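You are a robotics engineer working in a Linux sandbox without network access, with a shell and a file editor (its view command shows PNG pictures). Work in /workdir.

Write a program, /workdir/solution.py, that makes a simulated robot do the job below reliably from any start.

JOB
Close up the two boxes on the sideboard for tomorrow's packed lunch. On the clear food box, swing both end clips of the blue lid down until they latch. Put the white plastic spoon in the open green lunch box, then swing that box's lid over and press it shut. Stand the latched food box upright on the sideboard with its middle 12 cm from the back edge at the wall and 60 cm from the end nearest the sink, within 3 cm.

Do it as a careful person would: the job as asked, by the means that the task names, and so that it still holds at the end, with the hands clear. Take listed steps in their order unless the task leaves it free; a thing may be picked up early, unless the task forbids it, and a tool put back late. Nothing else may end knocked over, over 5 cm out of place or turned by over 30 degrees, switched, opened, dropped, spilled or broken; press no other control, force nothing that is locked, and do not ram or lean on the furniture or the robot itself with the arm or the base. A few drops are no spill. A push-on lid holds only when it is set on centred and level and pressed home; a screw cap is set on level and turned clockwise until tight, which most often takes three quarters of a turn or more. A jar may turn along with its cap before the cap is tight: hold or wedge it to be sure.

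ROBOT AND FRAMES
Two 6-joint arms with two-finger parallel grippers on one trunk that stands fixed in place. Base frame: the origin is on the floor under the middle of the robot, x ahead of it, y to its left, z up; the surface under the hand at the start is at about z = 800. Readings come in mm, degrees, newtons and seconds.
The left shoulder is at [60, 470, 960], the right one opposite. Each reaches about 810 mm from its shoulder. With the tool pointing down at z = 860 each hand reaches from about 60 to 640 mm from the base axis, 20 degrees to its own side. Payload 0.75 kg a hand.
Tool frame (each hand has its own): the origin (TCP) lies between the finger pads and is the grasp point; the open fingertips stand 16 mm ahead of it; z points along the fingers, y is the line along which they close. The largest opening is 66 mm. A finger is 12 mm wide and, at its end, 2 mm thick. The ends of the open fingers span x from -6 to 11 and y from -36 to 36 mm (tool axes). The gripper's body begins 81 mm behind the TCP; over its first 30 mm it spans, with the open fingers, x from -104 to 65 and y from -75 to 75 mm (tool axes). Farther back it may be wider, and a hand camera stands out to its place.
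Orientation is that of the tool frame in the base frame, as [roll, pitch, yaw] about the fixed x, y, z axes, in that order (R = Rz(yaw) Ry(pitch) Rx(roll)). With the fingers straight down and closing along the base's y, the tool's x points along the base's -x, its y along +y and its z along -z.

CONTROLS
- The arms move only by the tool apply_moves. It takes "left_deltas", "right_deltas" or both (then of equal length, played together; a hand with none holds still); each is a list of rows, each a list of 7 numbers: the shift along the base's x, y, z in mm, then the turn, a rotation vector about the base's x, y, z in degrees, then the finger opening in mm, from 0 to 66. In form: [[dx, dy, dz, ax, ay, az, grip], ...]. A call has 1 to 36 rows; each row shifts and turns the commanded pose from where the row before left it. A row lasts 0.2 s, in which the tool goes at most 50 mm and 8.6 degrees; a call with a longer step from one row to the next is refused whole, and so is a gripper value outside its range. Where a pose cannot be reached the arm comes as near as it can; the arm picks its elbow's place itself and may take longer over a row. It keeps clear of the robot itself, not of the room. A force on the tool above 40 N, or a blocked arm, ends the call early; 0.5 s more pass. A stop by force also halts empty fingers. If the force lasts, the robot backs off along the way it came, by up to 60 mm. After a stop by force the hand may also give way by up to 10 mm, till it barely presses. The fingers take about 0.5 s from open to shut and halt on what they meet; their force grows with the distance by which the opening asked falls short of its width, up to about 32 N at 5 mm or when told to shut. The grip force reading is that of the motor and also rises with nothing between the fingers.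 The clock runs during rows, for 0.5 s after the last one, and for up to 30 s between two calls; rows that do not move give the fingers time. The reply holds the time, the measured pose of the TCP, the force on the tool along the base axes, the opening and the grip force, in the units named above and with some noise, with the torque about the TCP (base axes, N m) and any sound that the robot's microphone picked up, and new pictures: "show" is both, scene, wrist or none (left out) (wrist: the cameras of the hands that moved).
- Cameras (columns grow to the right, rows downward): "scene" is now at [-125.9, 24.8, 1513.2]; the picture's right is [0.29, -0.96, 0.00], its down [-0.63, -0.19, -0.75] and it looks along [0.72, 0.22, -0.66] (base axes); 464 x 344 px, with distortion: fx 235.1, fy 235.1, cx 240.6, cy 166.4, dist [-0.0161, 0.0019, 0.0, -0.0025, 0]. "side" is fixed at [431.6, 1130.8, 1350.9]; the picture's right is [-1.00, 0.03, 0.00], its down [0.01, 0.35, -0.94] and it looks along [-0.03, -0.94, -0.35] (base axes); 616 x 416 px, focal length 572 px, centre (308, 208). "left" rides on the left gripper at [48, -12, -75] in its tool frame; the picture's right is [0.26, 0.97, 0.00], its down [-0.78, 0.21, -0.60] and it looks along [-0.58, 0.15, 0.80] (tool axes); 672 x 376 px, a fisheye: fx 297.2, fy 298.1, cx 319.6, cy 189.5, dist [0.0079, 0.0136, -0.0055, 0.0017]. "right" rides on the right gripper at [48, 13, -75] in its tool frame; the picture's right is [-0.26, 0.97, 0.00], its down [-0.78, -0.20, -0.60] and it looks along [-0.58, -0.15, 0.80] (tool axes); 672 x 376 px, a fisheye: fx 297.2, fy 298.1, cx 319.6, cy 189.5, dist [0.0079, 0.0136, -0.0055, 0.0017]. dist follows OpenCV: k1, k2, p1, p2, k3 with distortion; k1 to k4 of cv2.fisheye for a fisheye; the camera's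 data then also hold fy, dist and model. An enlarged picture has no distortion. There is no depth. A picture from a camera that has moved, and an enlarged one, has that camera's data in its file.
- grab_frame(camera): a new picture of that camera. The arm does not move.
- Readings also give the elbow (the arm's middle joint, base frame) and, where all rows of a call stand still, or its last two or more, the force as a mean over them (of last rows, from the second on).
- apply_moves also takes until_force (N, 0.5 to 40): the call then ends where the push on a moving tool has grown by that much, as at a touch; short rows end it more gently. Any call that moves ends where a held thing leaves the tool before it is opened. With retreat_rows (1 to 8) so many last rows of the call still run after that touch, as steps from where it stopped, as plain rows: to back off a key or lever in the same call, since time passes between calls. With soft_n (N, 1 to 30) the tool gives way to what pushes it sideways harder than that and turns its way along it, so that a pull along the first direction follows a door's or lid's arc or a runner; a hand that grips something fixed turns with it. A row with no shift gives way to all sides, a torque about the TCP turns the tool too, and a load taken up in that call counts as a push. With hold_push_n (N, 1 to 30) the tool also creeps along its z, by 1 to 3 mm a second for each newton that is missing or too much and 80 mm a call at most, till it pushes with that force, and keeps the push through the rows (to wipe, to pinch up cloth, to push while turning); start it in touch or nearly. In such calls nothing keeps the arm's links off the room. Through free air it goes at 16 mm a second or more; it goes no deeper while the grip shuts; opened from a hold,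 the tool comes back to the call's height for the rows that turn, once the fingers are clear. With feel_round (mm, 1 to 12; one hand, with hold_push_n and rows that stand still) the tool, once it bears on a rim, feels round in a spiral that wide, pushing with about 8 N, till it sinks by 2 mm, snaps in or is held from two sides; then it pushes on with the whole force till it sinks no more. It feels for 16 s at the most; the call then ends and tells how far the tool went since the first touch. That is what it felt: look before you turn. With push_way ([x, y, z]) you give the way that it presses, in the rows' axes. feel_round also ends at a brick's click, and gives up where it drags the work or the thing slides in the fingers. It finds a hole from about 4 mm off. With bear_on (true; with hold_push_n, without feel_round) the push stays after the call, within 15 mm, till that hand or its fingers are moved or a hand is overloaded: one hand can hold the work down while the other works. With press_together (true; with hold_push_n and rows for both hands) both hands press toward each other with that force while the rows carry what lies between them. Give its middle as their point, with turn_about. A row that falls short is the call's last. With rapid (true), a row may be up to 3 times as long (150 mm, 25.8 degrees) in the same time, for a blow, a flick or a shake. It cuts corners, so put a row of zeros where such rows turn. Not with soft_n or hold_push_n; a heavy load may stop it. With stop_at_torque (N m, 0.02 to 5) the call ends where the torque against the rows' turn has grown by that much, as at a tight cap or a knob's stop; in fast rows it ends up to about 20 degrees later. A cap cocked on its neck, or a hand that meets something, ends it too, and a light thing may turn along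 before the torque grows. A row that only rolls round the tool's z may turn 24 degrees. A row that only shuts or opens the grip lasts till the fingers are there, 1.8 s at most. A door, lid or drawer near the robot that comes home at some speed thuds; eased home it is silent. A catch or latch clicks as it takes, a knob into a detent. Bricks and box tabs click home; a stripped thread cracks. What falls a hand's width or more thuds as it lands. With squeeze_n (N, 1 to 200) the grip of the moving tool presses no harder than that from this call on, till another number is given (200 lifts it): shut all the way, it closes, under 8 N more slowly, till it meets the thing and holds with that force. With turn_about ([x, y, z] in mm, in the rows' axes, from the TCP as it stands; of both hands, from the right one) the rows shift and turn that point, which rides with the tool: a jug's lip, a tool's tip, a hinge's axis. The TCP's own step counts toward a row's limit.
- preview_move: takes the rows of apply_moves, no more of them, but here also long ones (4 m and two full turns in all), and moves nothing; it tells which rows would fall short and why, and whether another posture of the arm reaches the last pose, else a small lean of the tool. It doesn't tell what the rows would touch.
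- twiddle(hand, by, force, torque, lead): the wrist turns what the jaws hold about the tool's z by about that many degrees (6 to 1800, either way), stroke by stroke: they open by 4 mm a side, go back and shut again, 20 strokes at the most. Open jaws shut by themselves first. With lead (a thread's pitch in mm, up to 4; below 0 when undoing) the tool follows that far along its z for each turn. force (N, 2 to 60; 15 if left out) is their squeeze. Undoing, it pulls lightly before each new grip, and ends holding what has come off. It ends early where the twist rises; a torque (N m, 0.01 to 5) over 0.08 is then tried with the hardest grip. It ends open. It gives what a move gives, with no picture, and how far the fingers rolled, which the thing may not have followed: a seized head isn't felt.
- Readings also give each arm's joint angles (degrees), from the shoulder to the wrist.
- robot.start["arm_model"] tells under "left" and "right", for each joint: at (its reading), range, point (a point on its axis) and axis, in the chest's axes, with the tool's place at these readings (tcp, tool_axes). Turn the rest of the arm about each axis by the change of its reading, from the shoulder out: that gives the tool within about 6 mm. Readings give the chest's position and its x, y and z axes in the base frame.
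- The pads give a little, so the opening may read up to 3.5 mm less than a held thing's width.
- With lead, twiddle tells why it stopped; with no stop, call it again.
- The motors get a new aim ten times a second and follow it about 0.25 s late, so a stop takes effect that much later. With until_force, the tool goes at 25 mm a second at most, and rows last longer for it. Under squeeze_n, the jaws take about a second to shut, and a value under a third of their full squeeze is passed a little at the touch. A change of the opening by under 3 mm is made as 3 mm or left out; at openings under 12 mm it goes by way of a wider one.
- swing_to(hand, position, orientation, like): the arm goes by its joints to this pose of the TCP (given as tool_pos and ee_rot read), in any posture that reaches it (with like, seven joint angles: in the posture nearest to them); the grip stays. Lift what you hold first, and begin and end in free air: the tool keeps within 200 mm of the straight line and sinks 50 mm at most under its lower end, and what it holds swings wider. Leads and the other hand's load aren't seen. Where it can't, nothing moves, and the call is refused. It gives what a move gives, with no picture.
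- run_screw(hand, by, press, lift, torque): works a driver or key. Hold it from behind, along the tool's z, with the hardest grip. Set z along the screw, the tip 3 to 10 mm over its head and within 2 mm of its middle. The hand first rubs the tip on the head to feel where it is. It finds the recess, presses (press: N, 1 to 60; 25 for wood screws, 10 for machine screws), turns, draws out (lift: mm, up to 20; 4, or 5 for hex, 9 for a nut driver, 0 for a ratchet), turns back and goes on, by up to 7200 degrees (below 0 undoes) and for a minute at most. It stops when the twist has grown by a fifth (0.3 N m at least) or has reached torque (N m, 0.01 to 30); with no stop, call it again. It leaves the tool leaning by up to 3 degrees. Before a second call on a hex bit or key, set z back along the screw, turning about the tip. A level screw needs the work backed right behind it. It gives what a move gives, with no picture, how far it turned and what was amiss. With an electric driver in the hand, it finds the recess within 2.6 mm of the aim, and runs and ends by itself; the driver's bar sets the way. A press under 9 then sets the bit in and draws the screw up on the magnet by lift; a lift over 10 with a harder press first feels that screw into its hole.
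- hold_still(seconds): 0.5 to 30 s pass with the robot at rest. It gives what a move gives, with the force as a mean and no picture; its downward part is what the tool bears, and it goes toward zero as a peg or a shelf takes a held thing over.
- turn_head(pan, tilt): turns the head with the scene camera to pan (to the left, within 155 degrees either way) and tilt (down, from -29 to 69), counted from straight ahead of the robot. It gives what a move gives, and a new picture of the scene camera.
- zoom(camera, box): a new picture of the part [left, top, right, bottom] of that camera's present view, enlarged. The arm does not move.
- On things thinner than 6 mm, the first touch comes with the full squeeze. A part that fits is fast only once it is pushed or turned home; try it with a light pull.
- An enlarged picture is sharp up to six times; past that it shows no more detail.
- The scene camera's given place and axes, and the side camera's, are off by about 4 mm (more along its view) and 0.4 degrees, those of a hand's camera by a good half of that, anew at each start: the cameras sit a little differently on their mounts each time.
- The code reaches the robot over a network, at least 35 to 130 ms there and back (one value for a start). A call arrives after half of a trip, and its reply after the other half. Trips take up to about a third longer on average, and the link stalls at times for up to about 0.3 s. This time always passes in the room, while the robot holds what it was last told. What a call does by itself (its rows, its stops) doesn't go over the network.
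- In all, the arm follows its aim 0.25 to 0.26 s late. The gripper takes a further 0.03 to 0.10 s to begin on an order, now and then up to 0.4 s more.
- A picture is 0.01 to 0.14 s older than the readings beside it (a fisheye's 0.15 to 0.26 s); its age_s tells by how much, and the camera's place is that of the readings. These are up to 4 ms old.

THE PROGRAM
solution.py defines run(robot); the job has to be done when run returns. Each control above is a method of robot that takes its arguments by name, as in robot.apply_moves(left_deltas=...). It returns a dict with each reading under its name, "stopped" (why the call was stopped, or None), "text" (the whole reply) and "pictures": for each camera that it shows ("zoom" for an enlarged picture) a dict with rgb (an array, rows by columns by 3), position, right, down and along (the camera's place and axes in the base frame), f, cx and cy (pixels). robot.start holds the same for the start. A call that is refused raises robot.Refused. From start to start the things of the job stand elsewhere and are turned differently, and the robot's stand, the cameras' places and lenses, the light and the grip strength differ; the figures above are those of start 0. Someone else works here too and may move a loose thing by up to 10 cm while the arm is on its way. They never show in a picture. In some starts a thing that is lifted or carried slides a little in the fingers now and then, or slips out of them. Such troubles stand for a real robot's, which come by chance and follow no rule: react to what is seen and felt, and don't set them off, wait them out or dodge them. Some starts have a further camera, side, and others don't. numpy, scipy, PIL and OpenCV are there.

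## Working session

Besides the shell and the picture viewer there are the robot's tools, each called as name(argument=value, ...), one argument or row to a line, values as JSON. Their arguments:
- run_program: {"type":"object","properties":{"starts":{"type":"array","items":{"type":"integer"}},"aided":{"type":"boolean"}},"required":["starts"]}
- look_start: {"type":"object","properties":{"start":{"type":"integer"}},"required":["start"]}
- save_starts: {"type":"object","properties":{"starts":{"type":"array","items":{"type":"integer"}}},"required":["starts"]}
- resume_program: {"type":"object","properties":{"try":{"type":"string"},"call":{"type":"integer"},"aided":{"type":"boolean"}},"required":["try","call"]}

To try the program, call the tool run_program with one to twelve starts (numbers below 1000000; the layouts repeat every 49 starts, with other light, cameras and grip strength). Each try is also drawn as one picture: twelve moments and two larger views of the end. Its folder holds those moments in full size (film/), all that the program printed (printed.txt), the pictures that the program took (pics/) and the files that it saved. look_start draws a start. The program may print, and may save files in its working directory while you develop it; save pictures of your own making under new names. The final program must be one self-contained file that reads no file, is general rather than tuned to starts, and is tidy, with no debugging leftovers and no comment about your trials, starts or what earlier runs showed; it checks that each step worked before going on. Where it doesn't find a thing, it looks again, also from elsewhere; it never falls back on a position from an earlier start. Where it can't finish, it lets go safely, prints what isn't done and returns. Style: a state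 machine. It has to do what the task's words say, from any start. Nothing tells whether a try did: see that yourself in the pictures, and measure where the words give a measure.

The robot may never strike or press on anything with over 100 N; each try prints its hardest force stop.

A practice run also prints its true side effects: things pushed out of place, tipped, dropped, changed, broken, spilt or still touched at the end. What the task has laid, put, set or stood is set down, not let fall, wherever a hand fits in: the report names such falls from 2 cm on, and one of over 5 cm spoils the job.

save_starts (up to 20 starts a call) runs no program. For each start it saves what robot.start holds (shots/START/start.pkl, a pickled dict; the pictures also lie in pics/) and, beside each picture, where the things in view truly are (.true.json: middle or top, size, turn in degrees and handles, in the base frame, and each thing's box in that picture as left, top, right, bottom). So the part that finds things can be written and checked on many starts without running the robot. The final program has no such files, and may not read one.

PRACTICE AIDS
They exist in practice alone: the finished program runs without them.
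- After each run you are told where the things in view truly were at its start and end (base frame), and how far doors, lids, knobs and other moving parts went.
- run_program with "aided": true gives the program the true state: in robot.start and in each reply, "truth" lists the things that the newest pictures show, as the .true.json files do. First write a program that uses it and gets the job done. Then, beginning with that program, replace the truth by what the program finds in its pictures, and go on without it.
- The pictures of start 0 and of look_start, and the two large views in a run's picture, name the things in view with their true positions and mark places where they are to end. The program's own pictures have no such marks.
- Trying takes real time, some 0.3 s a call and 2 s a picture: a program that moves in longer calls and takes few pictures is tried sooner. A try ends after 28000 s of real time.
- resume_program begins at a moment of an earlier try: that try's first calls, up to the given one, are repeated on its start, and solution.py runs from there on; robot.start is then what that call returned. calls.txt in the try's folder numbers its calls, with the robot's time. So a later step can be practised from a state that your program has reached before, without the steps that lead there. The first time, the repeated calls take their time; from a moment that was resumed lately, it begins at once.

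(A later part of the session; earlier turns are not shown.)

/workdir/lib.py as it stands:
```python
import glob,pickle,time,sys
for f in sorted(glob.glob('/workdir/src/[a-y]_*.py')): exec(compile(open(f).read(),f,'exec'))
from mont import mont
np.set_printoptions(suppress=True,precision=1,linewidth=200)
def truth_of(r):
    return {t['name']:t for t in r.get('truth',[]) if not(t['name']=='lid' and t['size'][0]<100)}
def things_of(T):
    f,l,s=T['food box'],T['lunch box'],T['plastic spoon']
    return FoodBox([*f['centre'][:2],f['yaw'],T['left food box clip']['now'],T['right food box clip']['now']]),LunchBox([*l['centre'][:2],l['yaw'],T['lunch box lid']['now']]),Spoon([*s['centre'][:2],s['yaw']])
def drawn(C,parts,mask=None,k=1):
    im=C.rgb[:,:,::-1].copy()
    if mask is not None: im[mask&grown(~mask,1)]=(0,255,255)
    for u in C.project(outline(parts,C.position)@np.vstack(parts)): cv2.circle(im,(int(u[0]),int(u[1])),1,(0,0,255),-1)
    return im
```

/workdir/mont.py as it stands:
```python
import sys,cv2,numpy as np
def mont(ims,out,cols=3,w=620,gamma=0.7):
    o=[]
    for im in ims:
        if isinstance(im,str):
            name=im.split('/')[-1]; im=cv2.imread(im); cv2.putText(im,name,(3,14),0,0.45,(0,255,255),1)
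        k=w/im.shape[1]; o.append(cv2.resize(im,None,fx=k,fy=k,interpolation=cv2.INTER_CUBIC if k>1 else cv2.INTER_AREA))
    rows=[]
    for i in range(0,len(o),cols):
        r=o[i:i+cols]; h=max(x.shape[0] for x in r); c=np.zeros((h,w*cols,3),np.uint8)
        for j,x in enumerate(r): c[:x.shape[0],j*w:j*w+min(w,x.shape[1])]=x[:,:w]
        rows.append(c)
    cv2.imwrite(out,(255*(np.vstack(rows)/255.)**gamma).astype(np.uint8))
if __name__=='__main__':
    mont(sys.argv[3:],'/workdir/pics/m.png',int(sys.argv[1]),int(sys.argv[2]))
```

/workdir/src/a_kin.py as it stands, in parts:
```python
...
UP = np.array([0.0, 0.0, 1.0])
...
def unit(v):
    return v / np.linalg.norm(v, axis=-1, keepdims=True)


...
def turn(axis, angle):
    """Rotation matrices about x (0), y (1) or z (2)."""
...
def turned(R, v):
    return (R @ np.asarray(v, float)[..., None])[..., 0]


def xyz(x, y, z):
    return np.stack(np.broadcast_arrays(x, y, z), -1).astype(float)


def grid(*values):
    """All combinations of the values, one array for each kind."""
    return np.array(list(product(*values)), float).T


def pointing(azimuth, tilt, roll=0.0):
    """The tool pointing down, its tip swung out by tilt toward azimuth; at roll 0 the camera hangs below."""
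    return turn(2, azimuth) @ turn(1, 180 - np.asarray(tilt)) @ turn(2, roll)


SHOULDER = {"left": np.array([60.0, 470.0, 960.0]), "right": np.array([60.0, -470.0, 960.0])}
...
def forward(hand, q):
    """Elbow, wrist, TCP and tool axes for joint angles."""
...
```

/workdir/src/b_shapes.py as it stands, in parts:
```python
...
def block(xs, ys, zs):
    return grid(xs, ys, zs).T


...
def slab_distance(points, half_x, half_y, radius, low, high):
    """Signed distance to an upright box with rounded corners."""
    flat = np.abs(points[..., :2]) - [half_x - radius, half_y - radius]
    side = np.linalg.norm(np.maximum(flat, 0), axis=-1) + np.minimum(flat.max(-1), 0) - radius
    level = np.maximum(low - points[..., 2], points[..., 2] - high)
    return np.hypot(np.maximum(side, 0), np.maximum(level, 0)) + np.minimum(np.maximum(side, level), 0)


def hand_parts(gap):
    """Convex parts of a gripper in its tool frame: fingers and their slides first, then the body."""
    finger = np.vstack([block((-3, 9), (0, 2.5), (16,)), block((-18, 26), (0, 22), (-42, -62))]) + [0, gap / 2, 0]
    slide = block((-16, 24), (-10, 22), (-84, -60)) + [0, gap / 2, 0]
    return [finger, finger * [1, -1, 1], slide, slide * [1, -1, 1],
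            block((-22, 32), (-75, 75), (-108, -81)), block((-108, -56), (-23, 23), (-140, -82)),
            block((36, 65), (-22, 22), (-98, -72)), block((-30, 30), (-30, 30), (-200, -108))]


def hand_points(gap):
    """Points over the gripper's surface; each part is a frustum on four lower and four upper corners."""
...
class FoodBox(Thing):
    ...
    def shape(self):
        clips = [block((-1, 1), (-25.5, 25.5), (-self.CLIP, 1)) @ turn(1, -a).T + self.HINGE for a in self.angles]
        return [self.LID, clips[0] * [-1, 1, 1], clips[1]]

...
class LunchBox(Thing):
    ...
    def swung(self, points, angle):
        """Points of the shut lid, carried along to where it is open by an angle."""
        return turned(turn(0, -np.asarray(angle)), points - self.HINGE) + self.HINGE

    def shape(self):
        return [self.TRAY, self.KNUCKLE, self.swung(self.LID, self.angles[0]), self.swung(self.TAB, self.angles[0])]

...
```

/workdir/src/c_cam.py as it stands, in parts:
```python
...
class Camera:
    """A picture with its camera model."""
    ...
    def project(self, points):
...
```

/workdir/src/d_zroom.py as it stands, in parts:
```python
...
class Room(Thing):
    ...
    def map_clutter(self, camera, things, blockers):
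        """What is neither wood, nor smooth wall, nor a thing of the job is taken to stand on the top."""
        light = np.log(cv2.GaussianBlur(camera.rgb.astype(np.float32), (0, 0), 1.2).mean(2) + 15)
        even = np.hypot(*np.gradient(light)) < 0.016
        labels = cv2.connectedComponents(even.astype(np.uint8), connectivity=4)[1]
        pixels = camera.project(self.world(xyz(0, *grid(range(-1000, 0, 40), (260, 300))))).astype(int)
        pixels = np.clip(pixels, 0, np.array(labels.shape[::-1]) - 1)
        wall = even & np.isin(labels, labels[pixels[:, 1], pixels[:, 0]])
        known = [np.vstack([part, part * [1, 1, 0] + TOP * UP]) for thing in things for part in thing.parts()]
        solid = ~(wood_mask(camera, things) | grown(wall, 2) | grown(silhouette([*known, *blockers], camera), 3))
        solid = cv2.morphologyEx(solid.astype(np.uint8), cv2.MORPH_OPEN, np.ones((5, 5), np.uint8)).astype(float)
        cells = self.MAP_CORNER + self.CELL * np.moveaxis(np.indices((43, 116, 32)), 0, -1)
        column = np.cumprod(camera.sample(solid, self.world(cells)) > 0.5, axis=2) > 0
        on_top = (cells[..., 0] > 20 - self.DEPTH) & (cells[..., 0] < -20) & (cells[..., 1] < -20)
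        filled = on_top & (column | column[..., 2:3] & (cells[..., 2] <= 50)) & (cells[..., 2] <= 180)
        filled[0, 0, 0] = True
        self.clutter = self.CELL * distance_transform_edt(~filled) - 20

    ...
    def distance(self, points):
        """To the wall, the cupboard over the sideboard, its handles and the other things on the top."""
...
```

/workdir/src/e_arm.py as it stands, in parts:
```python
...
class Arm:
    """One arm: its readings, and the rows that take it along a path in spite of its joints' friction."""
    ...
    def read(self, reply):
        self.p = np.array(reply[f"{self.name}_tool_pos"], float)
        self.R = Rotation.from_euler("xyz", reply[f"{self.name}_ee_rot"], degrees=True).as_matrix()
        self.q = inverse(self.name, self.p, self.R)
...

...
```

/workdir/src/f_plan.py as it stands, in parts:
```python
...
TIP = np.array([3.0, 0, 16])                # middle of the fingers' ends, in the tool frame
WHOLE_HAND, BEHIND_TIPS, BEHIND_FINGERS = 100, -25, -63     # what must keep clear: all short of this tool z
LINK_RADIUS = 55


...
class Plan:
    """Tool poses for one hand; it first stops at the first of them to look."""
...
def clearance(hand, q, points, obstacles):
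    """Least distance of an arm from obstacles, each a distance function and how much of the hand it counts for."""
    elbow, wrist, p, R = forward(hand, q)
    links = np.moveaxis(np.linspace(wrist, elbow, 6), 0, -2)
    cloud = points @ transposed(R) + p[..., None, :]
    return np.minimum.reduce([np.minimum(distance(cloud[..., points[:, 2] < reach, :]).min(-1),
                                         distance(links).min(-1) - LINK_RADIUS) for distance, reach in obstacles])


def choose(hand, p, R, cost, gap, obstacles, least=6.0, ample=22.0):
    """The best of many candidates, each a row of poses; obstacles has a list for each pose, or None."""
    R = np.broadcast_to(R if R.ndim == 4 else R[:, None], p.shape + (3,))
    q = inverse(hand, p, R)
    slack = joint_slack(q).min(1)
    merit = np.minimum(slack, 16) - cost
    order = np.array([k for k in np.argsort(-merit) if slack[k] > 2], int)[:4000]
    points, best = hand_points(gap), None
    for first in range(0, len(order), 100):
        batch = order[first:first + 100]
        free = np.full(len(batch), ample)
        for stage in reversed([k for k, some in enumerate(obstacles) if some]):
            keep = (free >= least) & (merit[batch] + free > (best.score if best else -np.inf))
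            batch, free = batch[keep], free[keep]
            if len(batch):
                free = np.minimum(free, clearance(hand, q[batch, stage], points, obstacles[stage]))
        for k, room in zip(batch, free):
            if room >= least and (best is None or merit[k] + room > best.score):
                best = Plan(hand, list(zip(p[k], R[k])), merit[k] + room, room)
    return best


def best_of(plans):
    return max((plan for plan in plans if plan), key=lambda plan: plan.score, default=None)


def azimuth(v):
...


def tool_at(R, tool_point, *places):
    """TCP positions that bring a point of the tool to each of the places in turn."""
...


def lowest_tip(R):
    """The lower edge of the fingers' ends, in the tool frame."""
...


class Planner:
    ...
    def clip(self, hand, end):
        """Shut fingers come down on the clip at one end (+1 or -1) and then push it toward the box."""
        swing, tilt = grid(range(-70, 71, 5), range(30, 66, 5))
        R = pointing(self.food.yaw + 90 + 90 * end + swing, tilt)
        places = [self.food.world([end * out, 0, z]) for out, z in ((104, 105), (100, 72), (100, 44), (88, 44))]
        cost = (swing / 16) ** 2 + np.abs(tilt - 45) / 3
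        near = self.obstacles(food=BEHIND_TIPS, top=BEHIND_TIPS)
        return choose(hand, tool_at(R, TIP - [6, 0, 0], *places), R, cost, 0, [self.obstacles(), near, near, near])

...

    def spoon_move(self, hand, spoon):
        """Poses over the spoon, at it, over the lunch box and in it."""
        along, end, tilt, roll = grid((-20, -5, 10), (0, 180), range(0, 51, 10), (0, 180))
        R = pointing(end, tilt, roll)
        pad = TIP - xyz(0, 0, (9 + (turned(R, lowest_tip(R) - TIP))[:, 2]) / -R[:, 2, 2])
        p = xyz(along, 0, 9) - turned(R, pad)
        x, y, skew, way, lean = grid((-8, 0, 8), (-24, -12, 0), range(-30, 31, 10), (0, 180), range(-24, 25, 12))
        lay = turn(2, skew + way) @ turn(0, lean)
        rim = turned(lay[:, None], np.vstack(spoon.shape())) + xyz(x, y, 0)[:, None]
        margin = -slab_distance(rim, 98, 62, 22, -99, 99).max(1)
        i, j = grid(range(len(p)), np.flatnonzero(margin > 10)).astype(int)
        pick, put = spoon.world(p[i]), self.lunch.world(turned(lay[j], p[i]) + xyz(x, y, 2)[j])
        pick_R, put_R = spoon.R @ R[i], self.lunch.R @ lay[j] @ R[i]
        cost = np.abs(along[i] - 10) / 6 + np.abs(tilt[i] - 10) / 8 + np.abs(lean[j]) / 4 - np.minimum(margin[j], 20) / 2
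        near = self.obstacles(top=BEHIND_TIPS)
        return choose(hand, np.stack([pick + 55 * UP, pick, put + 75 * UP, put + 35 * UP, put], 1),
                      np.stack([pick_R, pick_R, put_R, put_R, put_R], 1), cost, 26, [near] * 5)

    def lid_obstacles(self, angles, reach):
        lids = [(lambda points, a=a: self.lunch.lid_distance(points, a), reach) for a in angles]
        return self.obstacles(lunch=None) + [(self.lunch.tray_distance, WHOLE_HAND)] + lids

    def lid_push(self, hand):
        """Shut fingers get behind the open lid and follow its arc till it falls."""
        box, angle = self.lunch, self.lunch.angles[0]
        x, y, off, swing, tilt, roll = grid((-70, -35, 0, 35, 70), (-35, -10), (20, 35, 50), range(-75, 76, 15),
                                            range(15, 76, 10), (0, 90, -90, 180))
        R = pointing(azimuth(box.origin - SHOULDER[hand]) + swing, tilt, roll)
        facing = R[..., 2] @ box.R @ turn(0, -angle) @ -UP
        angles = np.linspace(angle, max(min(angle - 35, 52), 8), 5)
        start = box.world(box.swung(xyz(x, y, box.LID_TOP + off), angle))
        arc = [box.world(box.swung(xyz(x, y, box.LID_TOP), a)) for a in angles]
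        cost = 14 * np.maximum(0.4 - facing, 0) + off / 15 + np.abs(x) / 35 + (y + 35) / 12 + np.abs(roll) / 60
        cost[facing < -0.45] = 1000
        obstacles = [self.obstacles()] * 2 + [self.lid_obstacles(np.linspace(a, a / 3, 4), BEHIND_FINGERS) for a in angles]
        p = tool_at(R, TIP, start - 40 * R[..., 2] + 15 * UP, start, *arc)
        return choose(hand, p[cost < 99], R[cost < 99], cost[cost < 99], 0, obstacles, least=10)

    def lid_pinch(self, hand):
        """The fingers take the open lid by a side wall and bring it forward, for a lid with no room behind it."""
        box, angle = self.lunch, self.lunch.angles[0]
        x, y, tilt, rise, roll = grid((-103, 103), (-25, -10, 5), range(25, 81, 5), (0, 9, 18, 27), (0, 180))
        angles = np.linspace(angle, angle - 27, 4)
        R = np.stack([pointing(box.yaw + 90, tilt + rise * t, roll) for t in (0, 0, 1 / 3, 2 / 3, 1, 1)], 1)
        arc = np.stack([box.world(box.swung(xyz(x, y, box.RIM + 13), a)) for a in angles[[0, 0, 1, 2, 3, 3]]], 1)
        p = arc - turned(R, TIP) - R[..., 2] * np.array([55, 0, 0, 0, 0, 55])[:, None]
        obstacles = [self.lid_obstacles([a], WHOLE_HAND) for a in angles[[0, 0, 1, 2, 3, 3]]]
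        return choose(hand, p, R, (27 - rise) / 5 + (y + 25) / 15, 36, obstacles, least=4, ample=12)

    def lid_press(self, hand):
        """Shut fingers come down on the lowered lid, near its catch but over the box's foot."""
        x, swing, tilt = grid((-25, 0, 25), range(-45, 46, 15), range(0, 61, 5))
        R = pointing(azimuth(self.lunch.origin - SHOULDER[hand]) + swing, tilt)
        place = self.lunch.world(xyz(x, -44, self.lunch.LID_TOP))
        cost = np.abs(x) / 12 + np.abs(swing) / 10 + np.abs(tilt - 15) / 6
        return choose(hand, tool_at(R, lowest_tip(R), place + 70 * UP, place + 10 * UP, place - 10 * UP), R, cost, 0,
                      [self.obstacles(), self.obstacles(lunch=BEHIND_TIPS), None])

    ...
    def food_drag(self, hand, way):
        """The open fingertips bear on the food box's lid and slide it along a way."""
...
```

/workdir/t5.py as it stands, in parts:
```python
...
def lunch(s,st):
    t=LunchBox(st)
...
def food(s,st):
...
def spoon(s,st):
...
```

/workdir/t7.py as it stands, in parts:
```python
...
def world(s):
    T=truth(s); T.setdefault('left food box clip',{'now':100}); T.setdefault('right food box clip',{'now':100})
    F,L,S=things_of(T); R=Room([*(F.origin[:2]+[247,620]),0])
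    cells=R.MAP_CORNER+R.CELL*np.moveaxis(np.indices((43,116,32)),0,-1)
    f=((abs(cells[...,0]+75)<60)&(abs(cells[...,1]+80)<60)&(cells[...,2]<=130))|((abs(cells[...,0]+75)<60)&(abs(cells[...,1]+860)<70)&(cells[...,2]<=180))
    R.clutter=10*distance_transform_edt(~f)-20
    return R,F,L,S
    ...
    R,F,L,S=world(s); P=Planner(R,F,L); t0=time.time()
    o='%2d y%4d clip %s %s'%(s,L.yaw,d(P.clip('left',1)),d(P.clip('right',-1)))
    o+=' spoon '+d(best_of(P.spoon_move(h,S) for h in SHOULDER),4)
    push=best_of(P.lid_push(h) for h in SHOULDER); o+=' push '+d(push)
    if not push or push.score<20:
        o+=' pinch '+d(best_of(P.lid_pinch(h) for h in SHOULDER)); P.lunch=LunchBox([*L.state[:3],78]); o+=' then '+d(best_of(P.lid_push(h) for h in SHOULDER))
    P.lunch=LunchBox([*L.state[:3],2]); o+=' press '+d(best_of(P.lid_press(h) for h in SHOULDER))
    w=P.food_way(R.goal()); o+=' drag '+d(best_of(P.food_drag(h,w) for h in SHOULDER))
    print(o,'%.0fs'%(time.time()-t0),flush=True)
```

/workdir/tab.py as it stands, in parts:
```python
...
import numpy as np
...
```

```bash
cd /workdir; python3 - <<'EOF'
s=open('src/b_shapes.py').read()
s=s.replace("block((-18, 26), (0, 22), (-42, -62))]) + [0, gap / 2, 0]\n    slide = block((-16, 24), (-10, 22), (-84, -60)) + [0, gap / 2, 0]","block((-18, 26), (0, 22), (-44,))]) + [0, gap / 2, 0]\n    slide = block((-18, 26), (-5, 22), (-84, -44)) + [0, gap / 2, 0]")
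open('src/b_shapes.py','w').write(s)
EOF
python3 t7.py
```

```text
 0 y -87 clip l 35 c19( -90,45) r 35 c19(  90,45) spoon l 48 c22( -77,10) push    --------       pinch l 23 c 9(   3,60) then l  8 c10(   1,35) press l 38 c22( -29,15) drag r 33 c22(  19,35) 3s
 1 y-102 clip l 19 c14( -65,50) r 35 c19(  90,45) spoon l 32 c15( -72,23) push    --------       pinch l 11 c 4( -12,45) then    --------       press l 38 c22( -30,15) drag r 31 c22(  -3,50) 2s
 2 y -89 clip l 32 c18( -85,40) r 35 c19(  90,45) spoon l 47 c22( -89,10) push    --------       pinch l 24 c 9(   1,40) then l 20 c19( -54,35) press l 38 c22( -39,15) drag r 36 c22(   2,20) 2s
 3 y  88 clip l 19 c13( -55,30) r 35 c19(  90,45) spoon l 39 c14( -82,10) push l 36 c22(  33,55) press l 36 c22( -27,25) drag r 33 c22(   3,40) 2s
 4 y -20 clip l 19 c14( -65,50) r 35 c19(  90,45) spoon l 34 c17( -20,23) push    --------       pinch    --------       then l 34 c22( -56,25) press l 34 c22( -26,35) drag r 31 c22(  -3,50) 4s
 5 y  80 clip    --------       r 35 c19(  90,45) spoon l 11 c 7( -90,23) push l 36 c22(  15,45) press l 35 c22( -30,35) drag r 33 c22(   3,40) 3s
 6 y  97 clip l  5 c 8( -20,45) r 35 c19(  90,45) spoon l 41 c21( -83,10) push l 36 c22(  26,75) press l 37 c22( -34,20) drag r 36 c22(   2,20) 3s
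 7 y-179 clip l  3 c10( -20,45) r 35 c19(  90,45) spoon l 47 c22(   1,10) push r 32 c22(  82,65) press l 38 c22( -32,15) drag r 33 c22(  19,35) 1s
 8 y  90 clip    --------       r 35 c19(  90,45) spoon l 24 c 8( -90,40) push l 36 c22(   8,75) press l 36 c22( -37,25) drag r 34 c22(   9,30) 4s
 9 y  86 clip l 20 c 9( -95,30) r 35 c19(  90,45) spoon    --------       push l 36 c22(  36,75) press l 37 c22( -24,20) drag r 29 c22(   7,55) 4s
10 y   5 clip l 31 c17( -80,40) r 35 c19(  90,45) spoon l 31 c15(  -5,30) push l 36 c22( -56,45) press r 34 c22(  45,40) drag r 36 c22(   2,20) 2s
11 y-154 clip l 17 c 6( -75,50) r 35 c19(  90,45) spoon l 47 c22(  26,10) push r 28 c22(  67,55) press l 38 c22( -30,15) drag r 33 c22(   3,40) 1s
12 y   1 clip l 28 c16( -80,35) r 35 c19(  90,45) spoon l 33 c22( -19,20) push l 36 c22( -65,45) press l 34 c22( -35,40) drag r 33 c22(   3,40) 1s
13 y 152 clip l-12 c 8( -20,65) r 35 c19(  90,45) spoon l 24 c18( -38,32) push l 32 c22(  -4,65) press l 32 c22( -34,40) drag r 31 c22(  -3,50) 1s
14 y   2 clip l 19 c 6( -80,35) r 35 c19(  90,45) spoon l 38 c15(   2,30) push l 36 c22(-106,45) press r 36 c22(  49,25) drag r 36 c22(   2,20) 2s
15 y 122 clip l  5 c11( -20,40) r 35 c19(  90,45) spoon l 46 c22( -58,20) push l 36 c22(  36,45) press l 38 c22( -24,15) drag r 29 c22(   7,55) 1s
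16 y  90 clip    --------       r 35 c19(  90,45) spoon l 38 c17( -80,10) push l 36 c22(  42,55) press l 37 c22( -33,20) drag r 33 c22(   3,40) 3s
17 y  37 clip l 34 c19( -90,45) r 35 c19(  90,45) spoon l 35 c14(  27,30) push l 36 c22( -71,45) press l 36 c22( -26,30) drag r 33 c22(   3,40) 2s
18 y   5 clip l 19 c 7( -85,35) r 35 c19(  90,45) spoon l 43 c21(   5,20) push l 36 c22(-111,45) press l 37 c22( -36,20) drag r 29 c22(   7,55) 1s
19 y  90 clip    --------       r 35 c19(  90,45) spoon l 42 c22(-100,10) push l 36 c22(   5,75) press l 38 c22( -40,15) drag r 36 c22(   2,20) 2s
20 y   3 clip l 31 c17( -80,40) r 35 c19(  90,45) spoon l 32 c15(  -7,30) push l 36 c22( -56,45) press r 34 c22(  45,40) drag r 36 c22(   2,20) 2s
21 y 117 clip l  5 c11( -20,40) r 35 c19(  90,45) spoon l 41 c21( -53,20) push l 36 c22(  16,65) press l 37 c22( -29,20) drag r 33 c22(  19,35) 3s
22 y  27 clip l 32 c19( -90,35) r 35 c19(  90,45) spoon l 45 c21(  27,20) push l 36 c22( -94,45) press l 36 c22( -34,25) drag r 35 c22(  16,25) 1s
24 y -12 clip l 32 c18( -85,40) r 35 c19(  90,45) spoon l 46 c22( -12,20) push l 33 c22( -68,45) press l 36 c22( -38,30) drag r 36 c22(   2,20) 1s
25 y  64 clip l 15 c12( -50,45) r 35 c19(  90,45) spoon    --------       push l 36 c22(  16,75) press l 34 c22( -29,40) drag r 31 c22(  -3,50) 3s
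26 y -31 clip l 16 c15( -60,50) r 35 c19(  90,45) spoon l 32 c18( -21,30) push l 29 c21( -71,35) press r 35 c22(  43,35) drag r 36 c22(   5,25) 2s
27 y  41 clip l 34 c19( -90,40) r 35 c19(  90,45) spoon l 37 c13(  51,30) push l 36 c22( -72,65) press l 37 c22( -27,20) drag r 33 c22(  19,35) 3s
29 y  88 clip l  5 c 9( -25,45) r 35 c19(  90,45) spoon    --------       push l 36 c22(  -2,55) press l 34 c22( -32,40) drag r 34 c22(   9,30) 3s
30 y-150 clip l 28 c15( -70,45) r 35 c19(  90,45) spoon l 36 c15(   0,23) push r 34 c22(  78,55) press l 38 c22( -36,15) drag r 34 c22(   9,30) 2s
31 y-102 clip l 34 c19( -90,40) r 35 c19(  90,45) spoon l 48 c22(  58,10) push    --------       pinch l 24 c 9( -12,40) then l 20 c17( -62,35) press l 38 c22( -32,15) drag r 33 c22(  19,35) 3s
32 y  96 clip    --------       r 35 c19(  90,45) spoon l 27 c 8( -74,30) push l 36 c22(  27,75) press l 36 c22( -33,30) drag r 33 c22(   3,40) 4s
33 y  92 clip l  5 c12( -20,35) r 35 c19(  90,45) spoon l 47 c22( -88,10) push l 36 c22(   5,45) press l 37 c22( -25,20) drag r 33 c22(  19,35) 1s
35 y -91 clip l 31 c17( -85,40) r 35 c19(  90,45) spoon l 42 c19( -81,20) push    --------       pinch l 18 c 9(  -1,40) then l 12 c11( -64,65) press l 38 c22( -34,15) drag r 33 c22(   3,40) 2s
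36 y 178 clip l 15 c12( -35,40) r 35 c19(  90,45) spoon l 43 c22(  -2,20) push r 32 c22(  80,65) press l 38 c22( -32,15) drag r 36 c22(   2,20) 1s
37 y 149 clip    --------       r 35 c19(  90,45) spoon l 46 c22( -11,20) push l 35 c22(  10,65) press l 36 c22( -35,25) drag r 34 c22(   9,30) 1s
38 y  12 clip l 34 c19( -90,45) r 35 c19(  90,45) spoon l 37 c17(   2,20) push l 35 c22( -58,45) press l 35 c22( -28,35) drag r 33 c22(   3,40) 2s
39 y 179 clip l  4 c 8( -20,45) r 35 c19(  90,45) spoon l 45 c22(  -1,20) push r 32 c22(  78,75) press l 37 c22( -32,20) drag r 33 c22(   3,40) 1s
```

```bash
cd /workdir; cat > t8.py <<'EOF'
from lib import *
ims=[]
for s,cam,h in((0,'side','left'),(0,'scene','left'),(10,'scene','right'),(31,'side','left')):
    d=pickle.load(open(f'shots/{s}/start.pkl','rb')); C=Camera(d['pictures'][cam]); a=Arm(h,d)
    e,w,p,R=forward(h,a.q); k=4; im=cv2.resize(C.rgb[:,:,::-1],None,fx=k,fy=k,interpolation=cv2.INTER_CUBIC); im=(255*(im/255.)**.6).astype(np.uint8)
    f=unit(w-e); n=unit(np.cross(np.cross(f,UP),f))
    for t in range(-40,301,20):
        for o in(-60,-40,-20,0,20,40,60):
            u=C.project(w-t*f+o*n)*k; cv2.circle(im,(int(u[0]),int(u[1])),2,(0,0,255) if o else (0,255,0),-1)
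    for P in hand_parts(66):
        P=P@R.T+p; cv2.polylines(im,[cv2.convexHull((C.project(P)*k).astype(np.int32))],True,(0,255,255),1)
    uv=C.project(np.array([e,w,p,w+70*UP,p+110*R[:,0],p-120*R[:,0]]))*k; lo=np.maximum(uv.min(0)-90,0).astype(int); hi=(uv.max(0)+90).astype(int)
    ims.append(im[lo[1]:hi[1],lo[0]:hi[0]])
mont(ims,'pics/m.png',2,800,1)
EOF
python3 t8.py
```

```text
(no output)
```

View /workdir/pics/m.png

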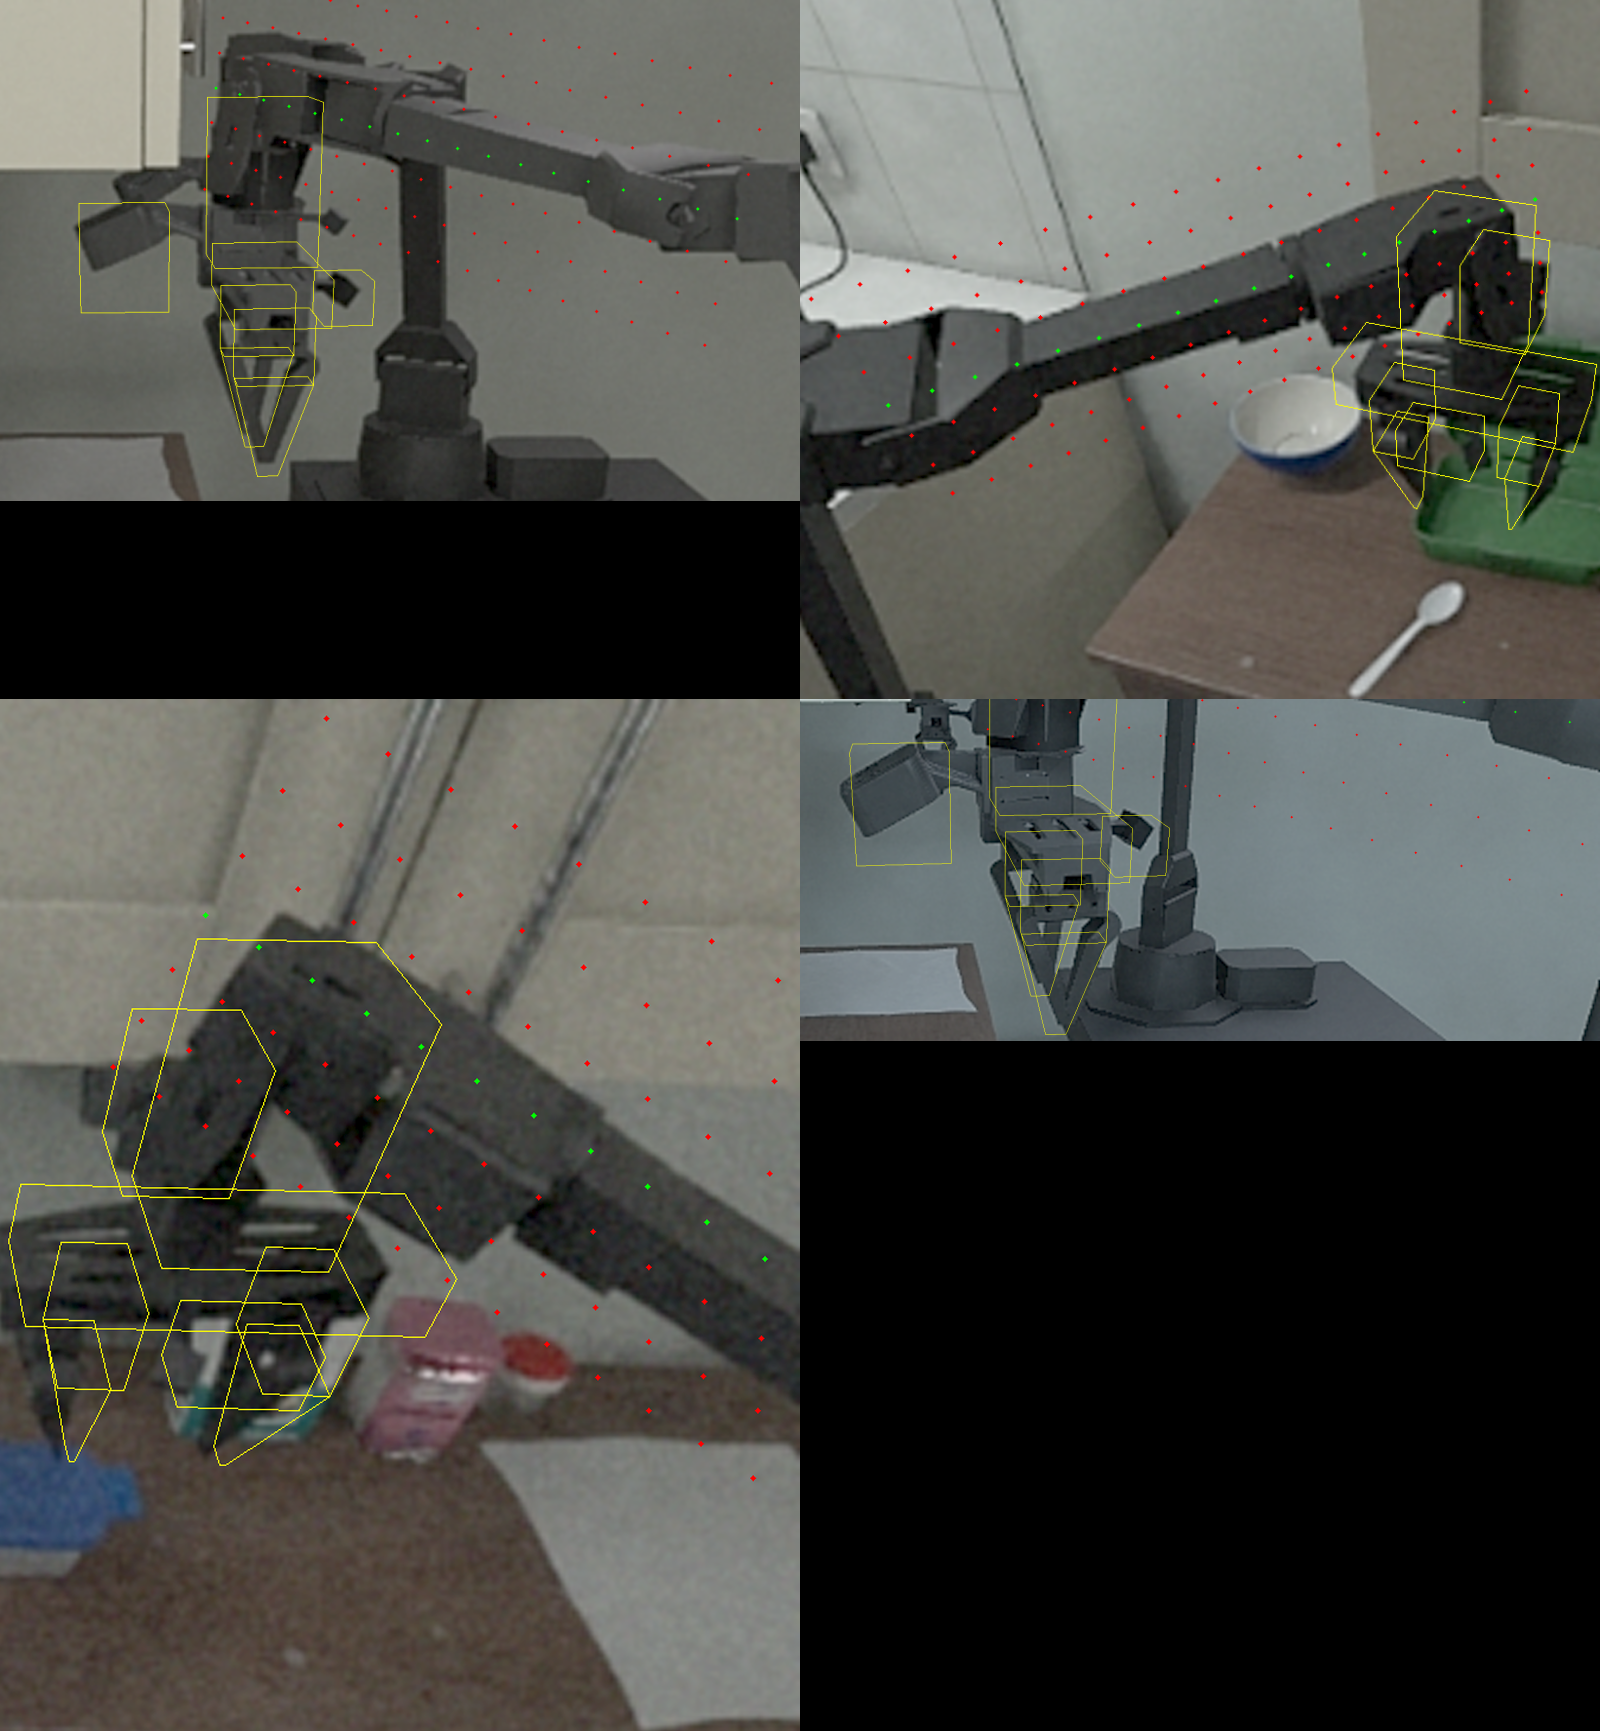

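```bash
cd /workdir; python3 - <<'EOF'
s=open('src/f_plan.py').read()
s=s.replace("LINK_RADIUS = 55\n","FOREARM_RADII = np.array([34, 34, 34, 34, 34, 26, 26, 26, 26, 30, 45, 45])     # from the wrist to the elbow\n")
s=s.replace("np.linspace(wrist, elbow, 6)","np.linspace(wrist, elbow, len(FOREARM_RADII))").replace("distance(links).min(-1) - LINK_RADIUS)","(distance(links) - FOREARM_RADII).min(-1))")
s=s.replace('''        swing, tilt = grid(range(-70, 71, 5), range(30, 66, 5))
        R = pointing(self.food.yaw + 90 + 90 * end + swing, tilt)
''','''        swing, tilt, roll = grid(range(-50, 51, 5), range(30, 61, 5), range(-90, 91, 30))
        R = pointing(self.food.yaw + 90 + 90 * end + swing, tilt, roll)
''').replace("cost = (swing / 16) ** 2 + np.abs(tilt - 45) / 3","cost = (swing / 16) ** 2 + np.abs(tilt - 45) / 3 + np.abs(roll) / 25").replace("tool_at(R, TIP - [6, 0, 0], *places)","tool_at(R, 2 * TIP - lowest_tip(R), *places)")
a=s.index("    def spoon_move"); b=s.index("    def lid_obstacles")
s=s[:a]+'''    def spoon_move(self, hand, spoon):
        """Poses over the spoon, at it, over the lunch box and in it."""
        along, end, tilt, roll = grid((-45, -20, 10), (0, 180), range(0, 51, 10), (0, 180))
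        R = pointing(end, tilt, roll)
        p = xyz(along - 8 * R[:, 0, 2] / R[:, 2, 2], 0, 0) - turned(R, lowest_tip(R))
        x, y, skew, way, lean = grid((-8, 0, 8), range(-36, 13, 12), range(-30, 31, 10), (0, 180), range(-32, 33, 8))
        lay, middle = turn(2, skew + way) @ turn(0, lean), xyz(x, y, 2 + np.abs(lean) / 5)
        rim = turned(lay[:, None], np.vstack(spoon.shape())) + middle[:, None]
        margin = -slab_distance(rim, 98, 62, 22, -99, 99).max(1)
        i, j = grid(range(len(p)), np.flatnonzero(margin > 7)).astype(int)
        pick, put = spoon.world(p[i]), self.lunch.world(turned(lay[j], p[i]) + middle[j])
        pick_R, put_R = spoon.R @ R[i], self.lunch.R @ lay[j] @ R[i]
        cost = np.abs(along[i] - 10) / 8 + np.abs(tilt[i] - 10) / 8 + np.abs(lean[j]) / 5 + 0.7 * np.maximum(18 - margin[j], 0)
        near = self.obstacles(top=BEHIND_TIPS)
        return choose(hand, np.stack([pick + 55 * UP, pick, put + 65 * UP, put + 30 * UP, put], 1),
                      np.stack([pick_R, pick_R, put_R, put_R, put_R], 1), cost, 24, [near] * 5, ample=18)

'''+s[b:]
a=s.index("    def lid_push"); b=s.index("    def lid_press")
s=s[:a]+'''    def lid_push(self, hand):
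        """Shut fingers get behind the open lid and push it over till it falls."""
        box, angle = self.lunch, self.lunch.angles[0]
        x, y, off, swing, tilt, roll = grid((-70, -35, 0, 35, 70), (-35, -15), (20, 35, 50, 65, 80), range(-75, 76, 15),
                                            range(15, 76, 10), (0, 90, -90, 180))
        R = pointing(azimuth(box.origin - SHOULDER[hand]) + swing, tilt, roll)
        facing = R[..., 2] @ box.R @ turn(0, -angle) @ -UP
        cost = 12 * np.maximum(0.4 - facing, 0) + off / 15 + np.abs(x) / 35 + (y + 35) / 10 + np.abs(roll) / 60
        touch = box.swung(xyz(x, y, box.LID_TOP), angle)
        angles = np.linspace(angle, max(min(angle - 25, 55), 10), 4)
        ahead = [(box.LID_TOP - box.RIM - (touch[:, 2] - box.RIM) * np.cos(a)) / np.sin(a) for a in np.radians(angles)]
        path = [box.world(xyz(x, box.HINGE[1] + dy, touch[:, 2])) for dy in (ahead[0] + off, *ahead)]
        obstacles = [self.obstacles()] * 2 + [self.lid_obstacles(np.linspace(a, a / 3, 4), BEHIND_FINGERS) for a in angles]
        p, fit = tool_at(R, TIP, path[0] - 35 * R[..., 2] + 20 * UP, *path), facing > -0.7
        return choose(hand, p[fit], R[fit], cost[fit], 0, obstacles, least=9)

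    def lid_pinch(self, hand):
        """The fingers take the open lid by a side wall and bring it forward, for a lid with no room behind it."""
        box, angle = self.lunch, self.lunch.angles[0]
        x, y, tilt, rise, roll = grid((-103, 103), (-25, -10, 5, 20), range(25, 81, 5), (0, 9, 18, 27), (0, 180))
        shares = np.array([0, 0, 1, 2, 3, 3]) / 3
        R = np.stack([pointing(box.yaw + 90, tilt + rise * share, roll) for share in shares], 1)
        arc = np.stack([box.world(box.swung(xyz(x, y, box.RIM + 13), angle - 27 * share)) for share in shares], 1)
        p = arc - turned(R, TIP) - R[..., 2] * np.array([55, 0, 0, 0, 0, 55])[:, None]
        obstacles = [self.lid_obstacles([angle - 27 * share], WHOLE_HAND) for share in shares]
        return choose(hand, p, R, (27 - rise) / 5 + (y + 25) / 15, 36, obstacles, least=4, ample=9)

'''+s[b:]
open('src/f_plan.py','w').write(s)
s=open('src/d_zroom.py').read()
s=s.replace("filled = on_top & (column | column[..., 2:3] & (cells[..., 2] <= 50)) & (cells[..., 2] <= 180)",
"lowered = np.roll(column & (cells[..., 2] >= 60), -6, axis=2)       # a thing's far side shows above its near one\n        filled = on_top & (lowered | column[..., 2:3] & (cells[..., 2] <= 50)) & (cells[..., 2] <= 180)")
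open('src/d_zroom.py','w').write(s)
s=open('t7.py').read()
s=s.replace("cells[...,2]<=130","cells[...,2]<=75").replace("if not push or push.score<20","if not push or push.score<15").replace("o+=' press '+d(best_of(P.lid_press(h) for h in SHOULDER))","pass").replace("; o+=' drag '+d(best_of(P.food_drag(h,w) for h in SHOULDER))","").replace(",d(P.clip('right',-1)))",",'')")
open('t7.py','w').write(s)
EOF
python3 t7.py
```

```text
 0 y -87 clip l 35 c19( -90,45)  spoon l 34 c18( -77,10) push    --------       pinch l 23 c 9(   3,60) then    --------       7s
 1 y-102 clip l 19 c14( -65,50)  spoon l 29 c18( -25,26) push    --------       pinch l 13 c 6( -12,40) then    --------       2s
 2 y -89 clip l 34 c19( -90,45)  spoon l 34 c18( -69,10) push    --------       pinch l 24 c 9(   1,40) then l 18 c15( -54,35) 4s
 3 y  88 clip l 19 c13( -55,30)  spoon l 33 c18( -72,20) push l 36 c22(   3,55) 2s
 4 y -20 clip l 19 c14( -65,50)  spoon l 25 c17( -13,25) push l 35 c22( -71,65) 1s
 5 y  80 clip    --------        spoon    --------       push l 36 c22(  15,55) 4s
 6 y  97 clip l  7 c 6( -50,30)  spoon l 29 c17( -83,10) push l 36 c22(  26,75) 3s
 7 y-179 clip    --------        spoon l 34 c18(  11,10) push r 34 c22(  82,65) 1s
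 8 y  90 clip    --------        spoon l 16 c 8( -90,40) push l 36 c22(   8,75) 5s
 9 y  86 clip l 20 c 9( -95,30)  spoon    --------       push l 36 c22(  36,75) 5s
10 y   5 clip l 33 c18( -85,45)  spoon l 21 c15( -19,31) push l 36 c22( -71,65) 2s
11 y-154 clip l 17 c 6( -75,50)  spoon l 34 c18(  36,10) push r 30 c22(  67,55) 2s
12 y   1 clip l 30 c18( -85,40)  spoon l 23 c15( -26,25) push l 36 c22( -80,45) 1s
13 y 152 clip    --------        spoon l 16 c14( -32,34) push l 32 c22(  -4,75) 1s
14 y   2 clip l 22 c11( -85,40)  spoon l 27 c13(   2,30) push l 36 c22( -91,65) 2s
15 y 122 clip    --------        spoon l 33 c18( -48,20) push l 36 c22(   6,65) 1s
16 y  90 clip l 11 c 6( -90,35)  spoon l 27 c18( -80,10) push l 36 c22(  -3,65) 4s
17 y  37 clip l 34 c19( -90,45)  spoon l 31 c18( -20,19) push l 36 c22( -56,45) 1s
18 y   5 clip l 23 c15( -85,30)  spoon l 29 c17(  -5,10) push l 36 c22( -66,45) 2s
19 y  90 clip l 13 c10(-105,50)  spoon l 27 c18(  70, 0) push l 36 c22(   5,45) 3s
20 y   3 clip l 33 c18( -85,45)  spoon l 22 c15( -21,31) push l 36 c22( -71,45) 3s
21 y 117 clip    --------        spoon l 29 c18( -63,20) push l 36 c22(   1,65) 4s
22 y  27 clip l 34 c19( -90,45)  spoon l 34 c18(  17,10) push l 36 c22( -79,75) 1s
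24 y -12 clip l 33 c18( -85,45)  spoon l 32 c18( -22,20) push l 36 c22( -83,45) 1s
25 y  64 clip l 18 c15( -60,45)  spoon l 13 c 6( -26,16) push l 36 c22(  16,75) 3s
26 y -31 clip l 16 c15( -60,50)  spoon l 22 c14( -27,34) push l 35 c22( -71,65) 1s
27 y  41 clip l 35 c19( -90,45)  spoon l 22 c 9(  41,30) push l 36 c22( -57,45) 5s
29 y  88 clip l  4 c 7( -45,35)  spoon    --------       push l 36 c22(  13,65) 3s
30 y-150 clip l 28 c15( -70,45)  spoon l 30 c18( -17,25) push r 34 c22(  78,65) 1s
31 y-102 clip l 34 c19( -90,40)  spoon l 34 c18(  58,10) push    --------       pinch l 24 c 9( -12,40) then l 18 c19( -17,35) 6s
32 y  96 clip    --------        spoon l 17 c 9( -74,20) push l 36 c22(  12,45) 5s
33 y  92 clip l  6 c 8( -40,30)  spoon l 34 c18( 112,10) push l 36 c22(   5,55) 2s
35 y -91 clip l 31 c17( -80,45)  spoon l 31 c18( -50,21) push    --------       pinch l 18 c 9(  -1,40) then l 12 c10( -64,65) 3s
36 y 178 clip l 17 c14( -45,35)  spoon l 29 c16(   8,20) push r 34 c22(  80,65) 2s
37 y 149 clip    --------        spoon l 33 c18( -11,20) push l 35 c22(  10,65) 2s
38 y  12 clip l 34 c19( -90,45)  spoon l 27 c17(   2,30) push l 36 c22( -58,45) 2s
39 y 179 clip    --------        spoon l 32 c18( -11,20) push r 33 c22(  78,75) 2s
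```

```bash
cd /workdir; python3 - <<'EOF'
s=open('src/f_plan.py').read()
a=s.index("    order = np.array([k for k"); b=s.index("def best_of")
s=s[:a]+'''    points = hand_points(gap)
    corners = np.vstack([part[[0, 3, 5, 6]] for part in hand_parts(gap)])

    def best_among(batch, cloud, to_beat):
        free = np.full(len(batch), ample)
        for stage in reversed([k for k, some in enumerate(obstacles) if some]):
            if len(batch):
                free = np.minimum(free, clearance(hand, q[batch, stage], cloud, obstacles[stage]))
            keep = (free >= least) & (merit[batch] + free > to_beat)
            batch, free = batch[keep], free[keep]
        return sorted(zip(merit[batch] + free, free, batch), reverse=True)

    order, best = np.flatnonzero(slack > 2), (-np.inf, 0, None)
    order = order[np.argsort(-merit[order])]
    for first in range(0, len(order), 1500):
        if merit[order[first]] + ample <= best[0]:
            break
        hopeful = best_among(order[first:first + 1500], corners, best[0])
        for at in range(0, min(len(hopeful), 300), 30):
            batch = np.array([k for bound, _, k in hopeful[at:at + 30] if bound > best[0]], int)
            best = (best_among(batch, points, best[0]) or [best])[0]
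    score, free, k = best
    return None if k is None else Plan(hand, list(zip(p[k], R[k])), score, free)


'''+s[b:]
s=s.replace('''        obstacles = [self.obstacles()] * 2 + [self.lid_obstacles(np.linspace(a, a / 3, 4), BEHIND_FINGERS) for a in angles]
        p, fit = tool_at(R, TIP, path[0] - 35 * R[..., 2] + 20 * UP, *path), facing > -0.7
''','''        swept = [self.lid_obstacles([a, a - 12, a - 24], BEHIND_FINGERS) for a in angles]
        obstacles = [self.obstacles(), self.obstacles(), *swept, self.lid_obstacles(angles[-1:], WHOLE_HAND)]
        p = tool_at(R, TIP, path[0] - 35 * R[..., 2] + 20 * UP, *path, path[-1] - 25 * R[..., 2] + 50 * UP)
        fit = facing > -0.7
''')
open('src/f_plan.py','w').write(s)
EOF
python3 t7.py 0 1 2 4 5 8 9 25 29 31 32 35
```

```text
 0 y -87 clip l 35 c19( -90,45)  spoon l 34 c18( -67,10) push    --------       pinch l 23 c 9(   3,60) then    --------       3s
 1 y-102 clip l 19 c14( -65,50)  spoon l 29 c18( -25,26) push    --------       pinch l 13 c 6( -12,40) then    --------       1s
 2 y -89 clip l 34 c19( -90,45)  spoon l 34 c18( -69,10) push    --------       pinch l 24 c 9(   1,40) then l 18 c15( -54,35) 2s
 4 y -20 clip l 19 c14( -65,50)  spoon l 25 c17( -13,25) push l 35 c22( -71,65) 1s
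 5 y  80 clip    --------        spoon l 17 c17( -90,20) push l 36 c22(  30,75) 2s
 8 y  90 clip    --------        spoon l 19 c12( -90,30) push l 36 c22(  38,65) 3s
 9 y  86 clip l 20 c 9( -95,30)  spoon    --------       push l 36 c22(  36,75) 3s
25 y  64 clip l 18 c15( -60,45)  spoon l 13 c 6( -26,16) push l 36 c22(  16,75) 2s
29 y  88 clip l  4 c 7( -45,35)  spoon    --------       push l 36 c22(  28,75) 2s
31 y-102 clip l 34 c19( -90,40)  spoon l 34 c18( -82,10) push    --------       pinch l 24 c 9( -12,40) then l 18 c19( -17,35) 2s
32 y  96 clip    --------        spoon l 20 c15( -98,31) push l 36 c22(  27,75) 3s
35 y -91 clip l 31 c17( -80,45)  spoon l 31 c18( -50,21) push    --------       pinch l 18 c 9(  -1,40) then l 12 c10( -64,65) 2s
```

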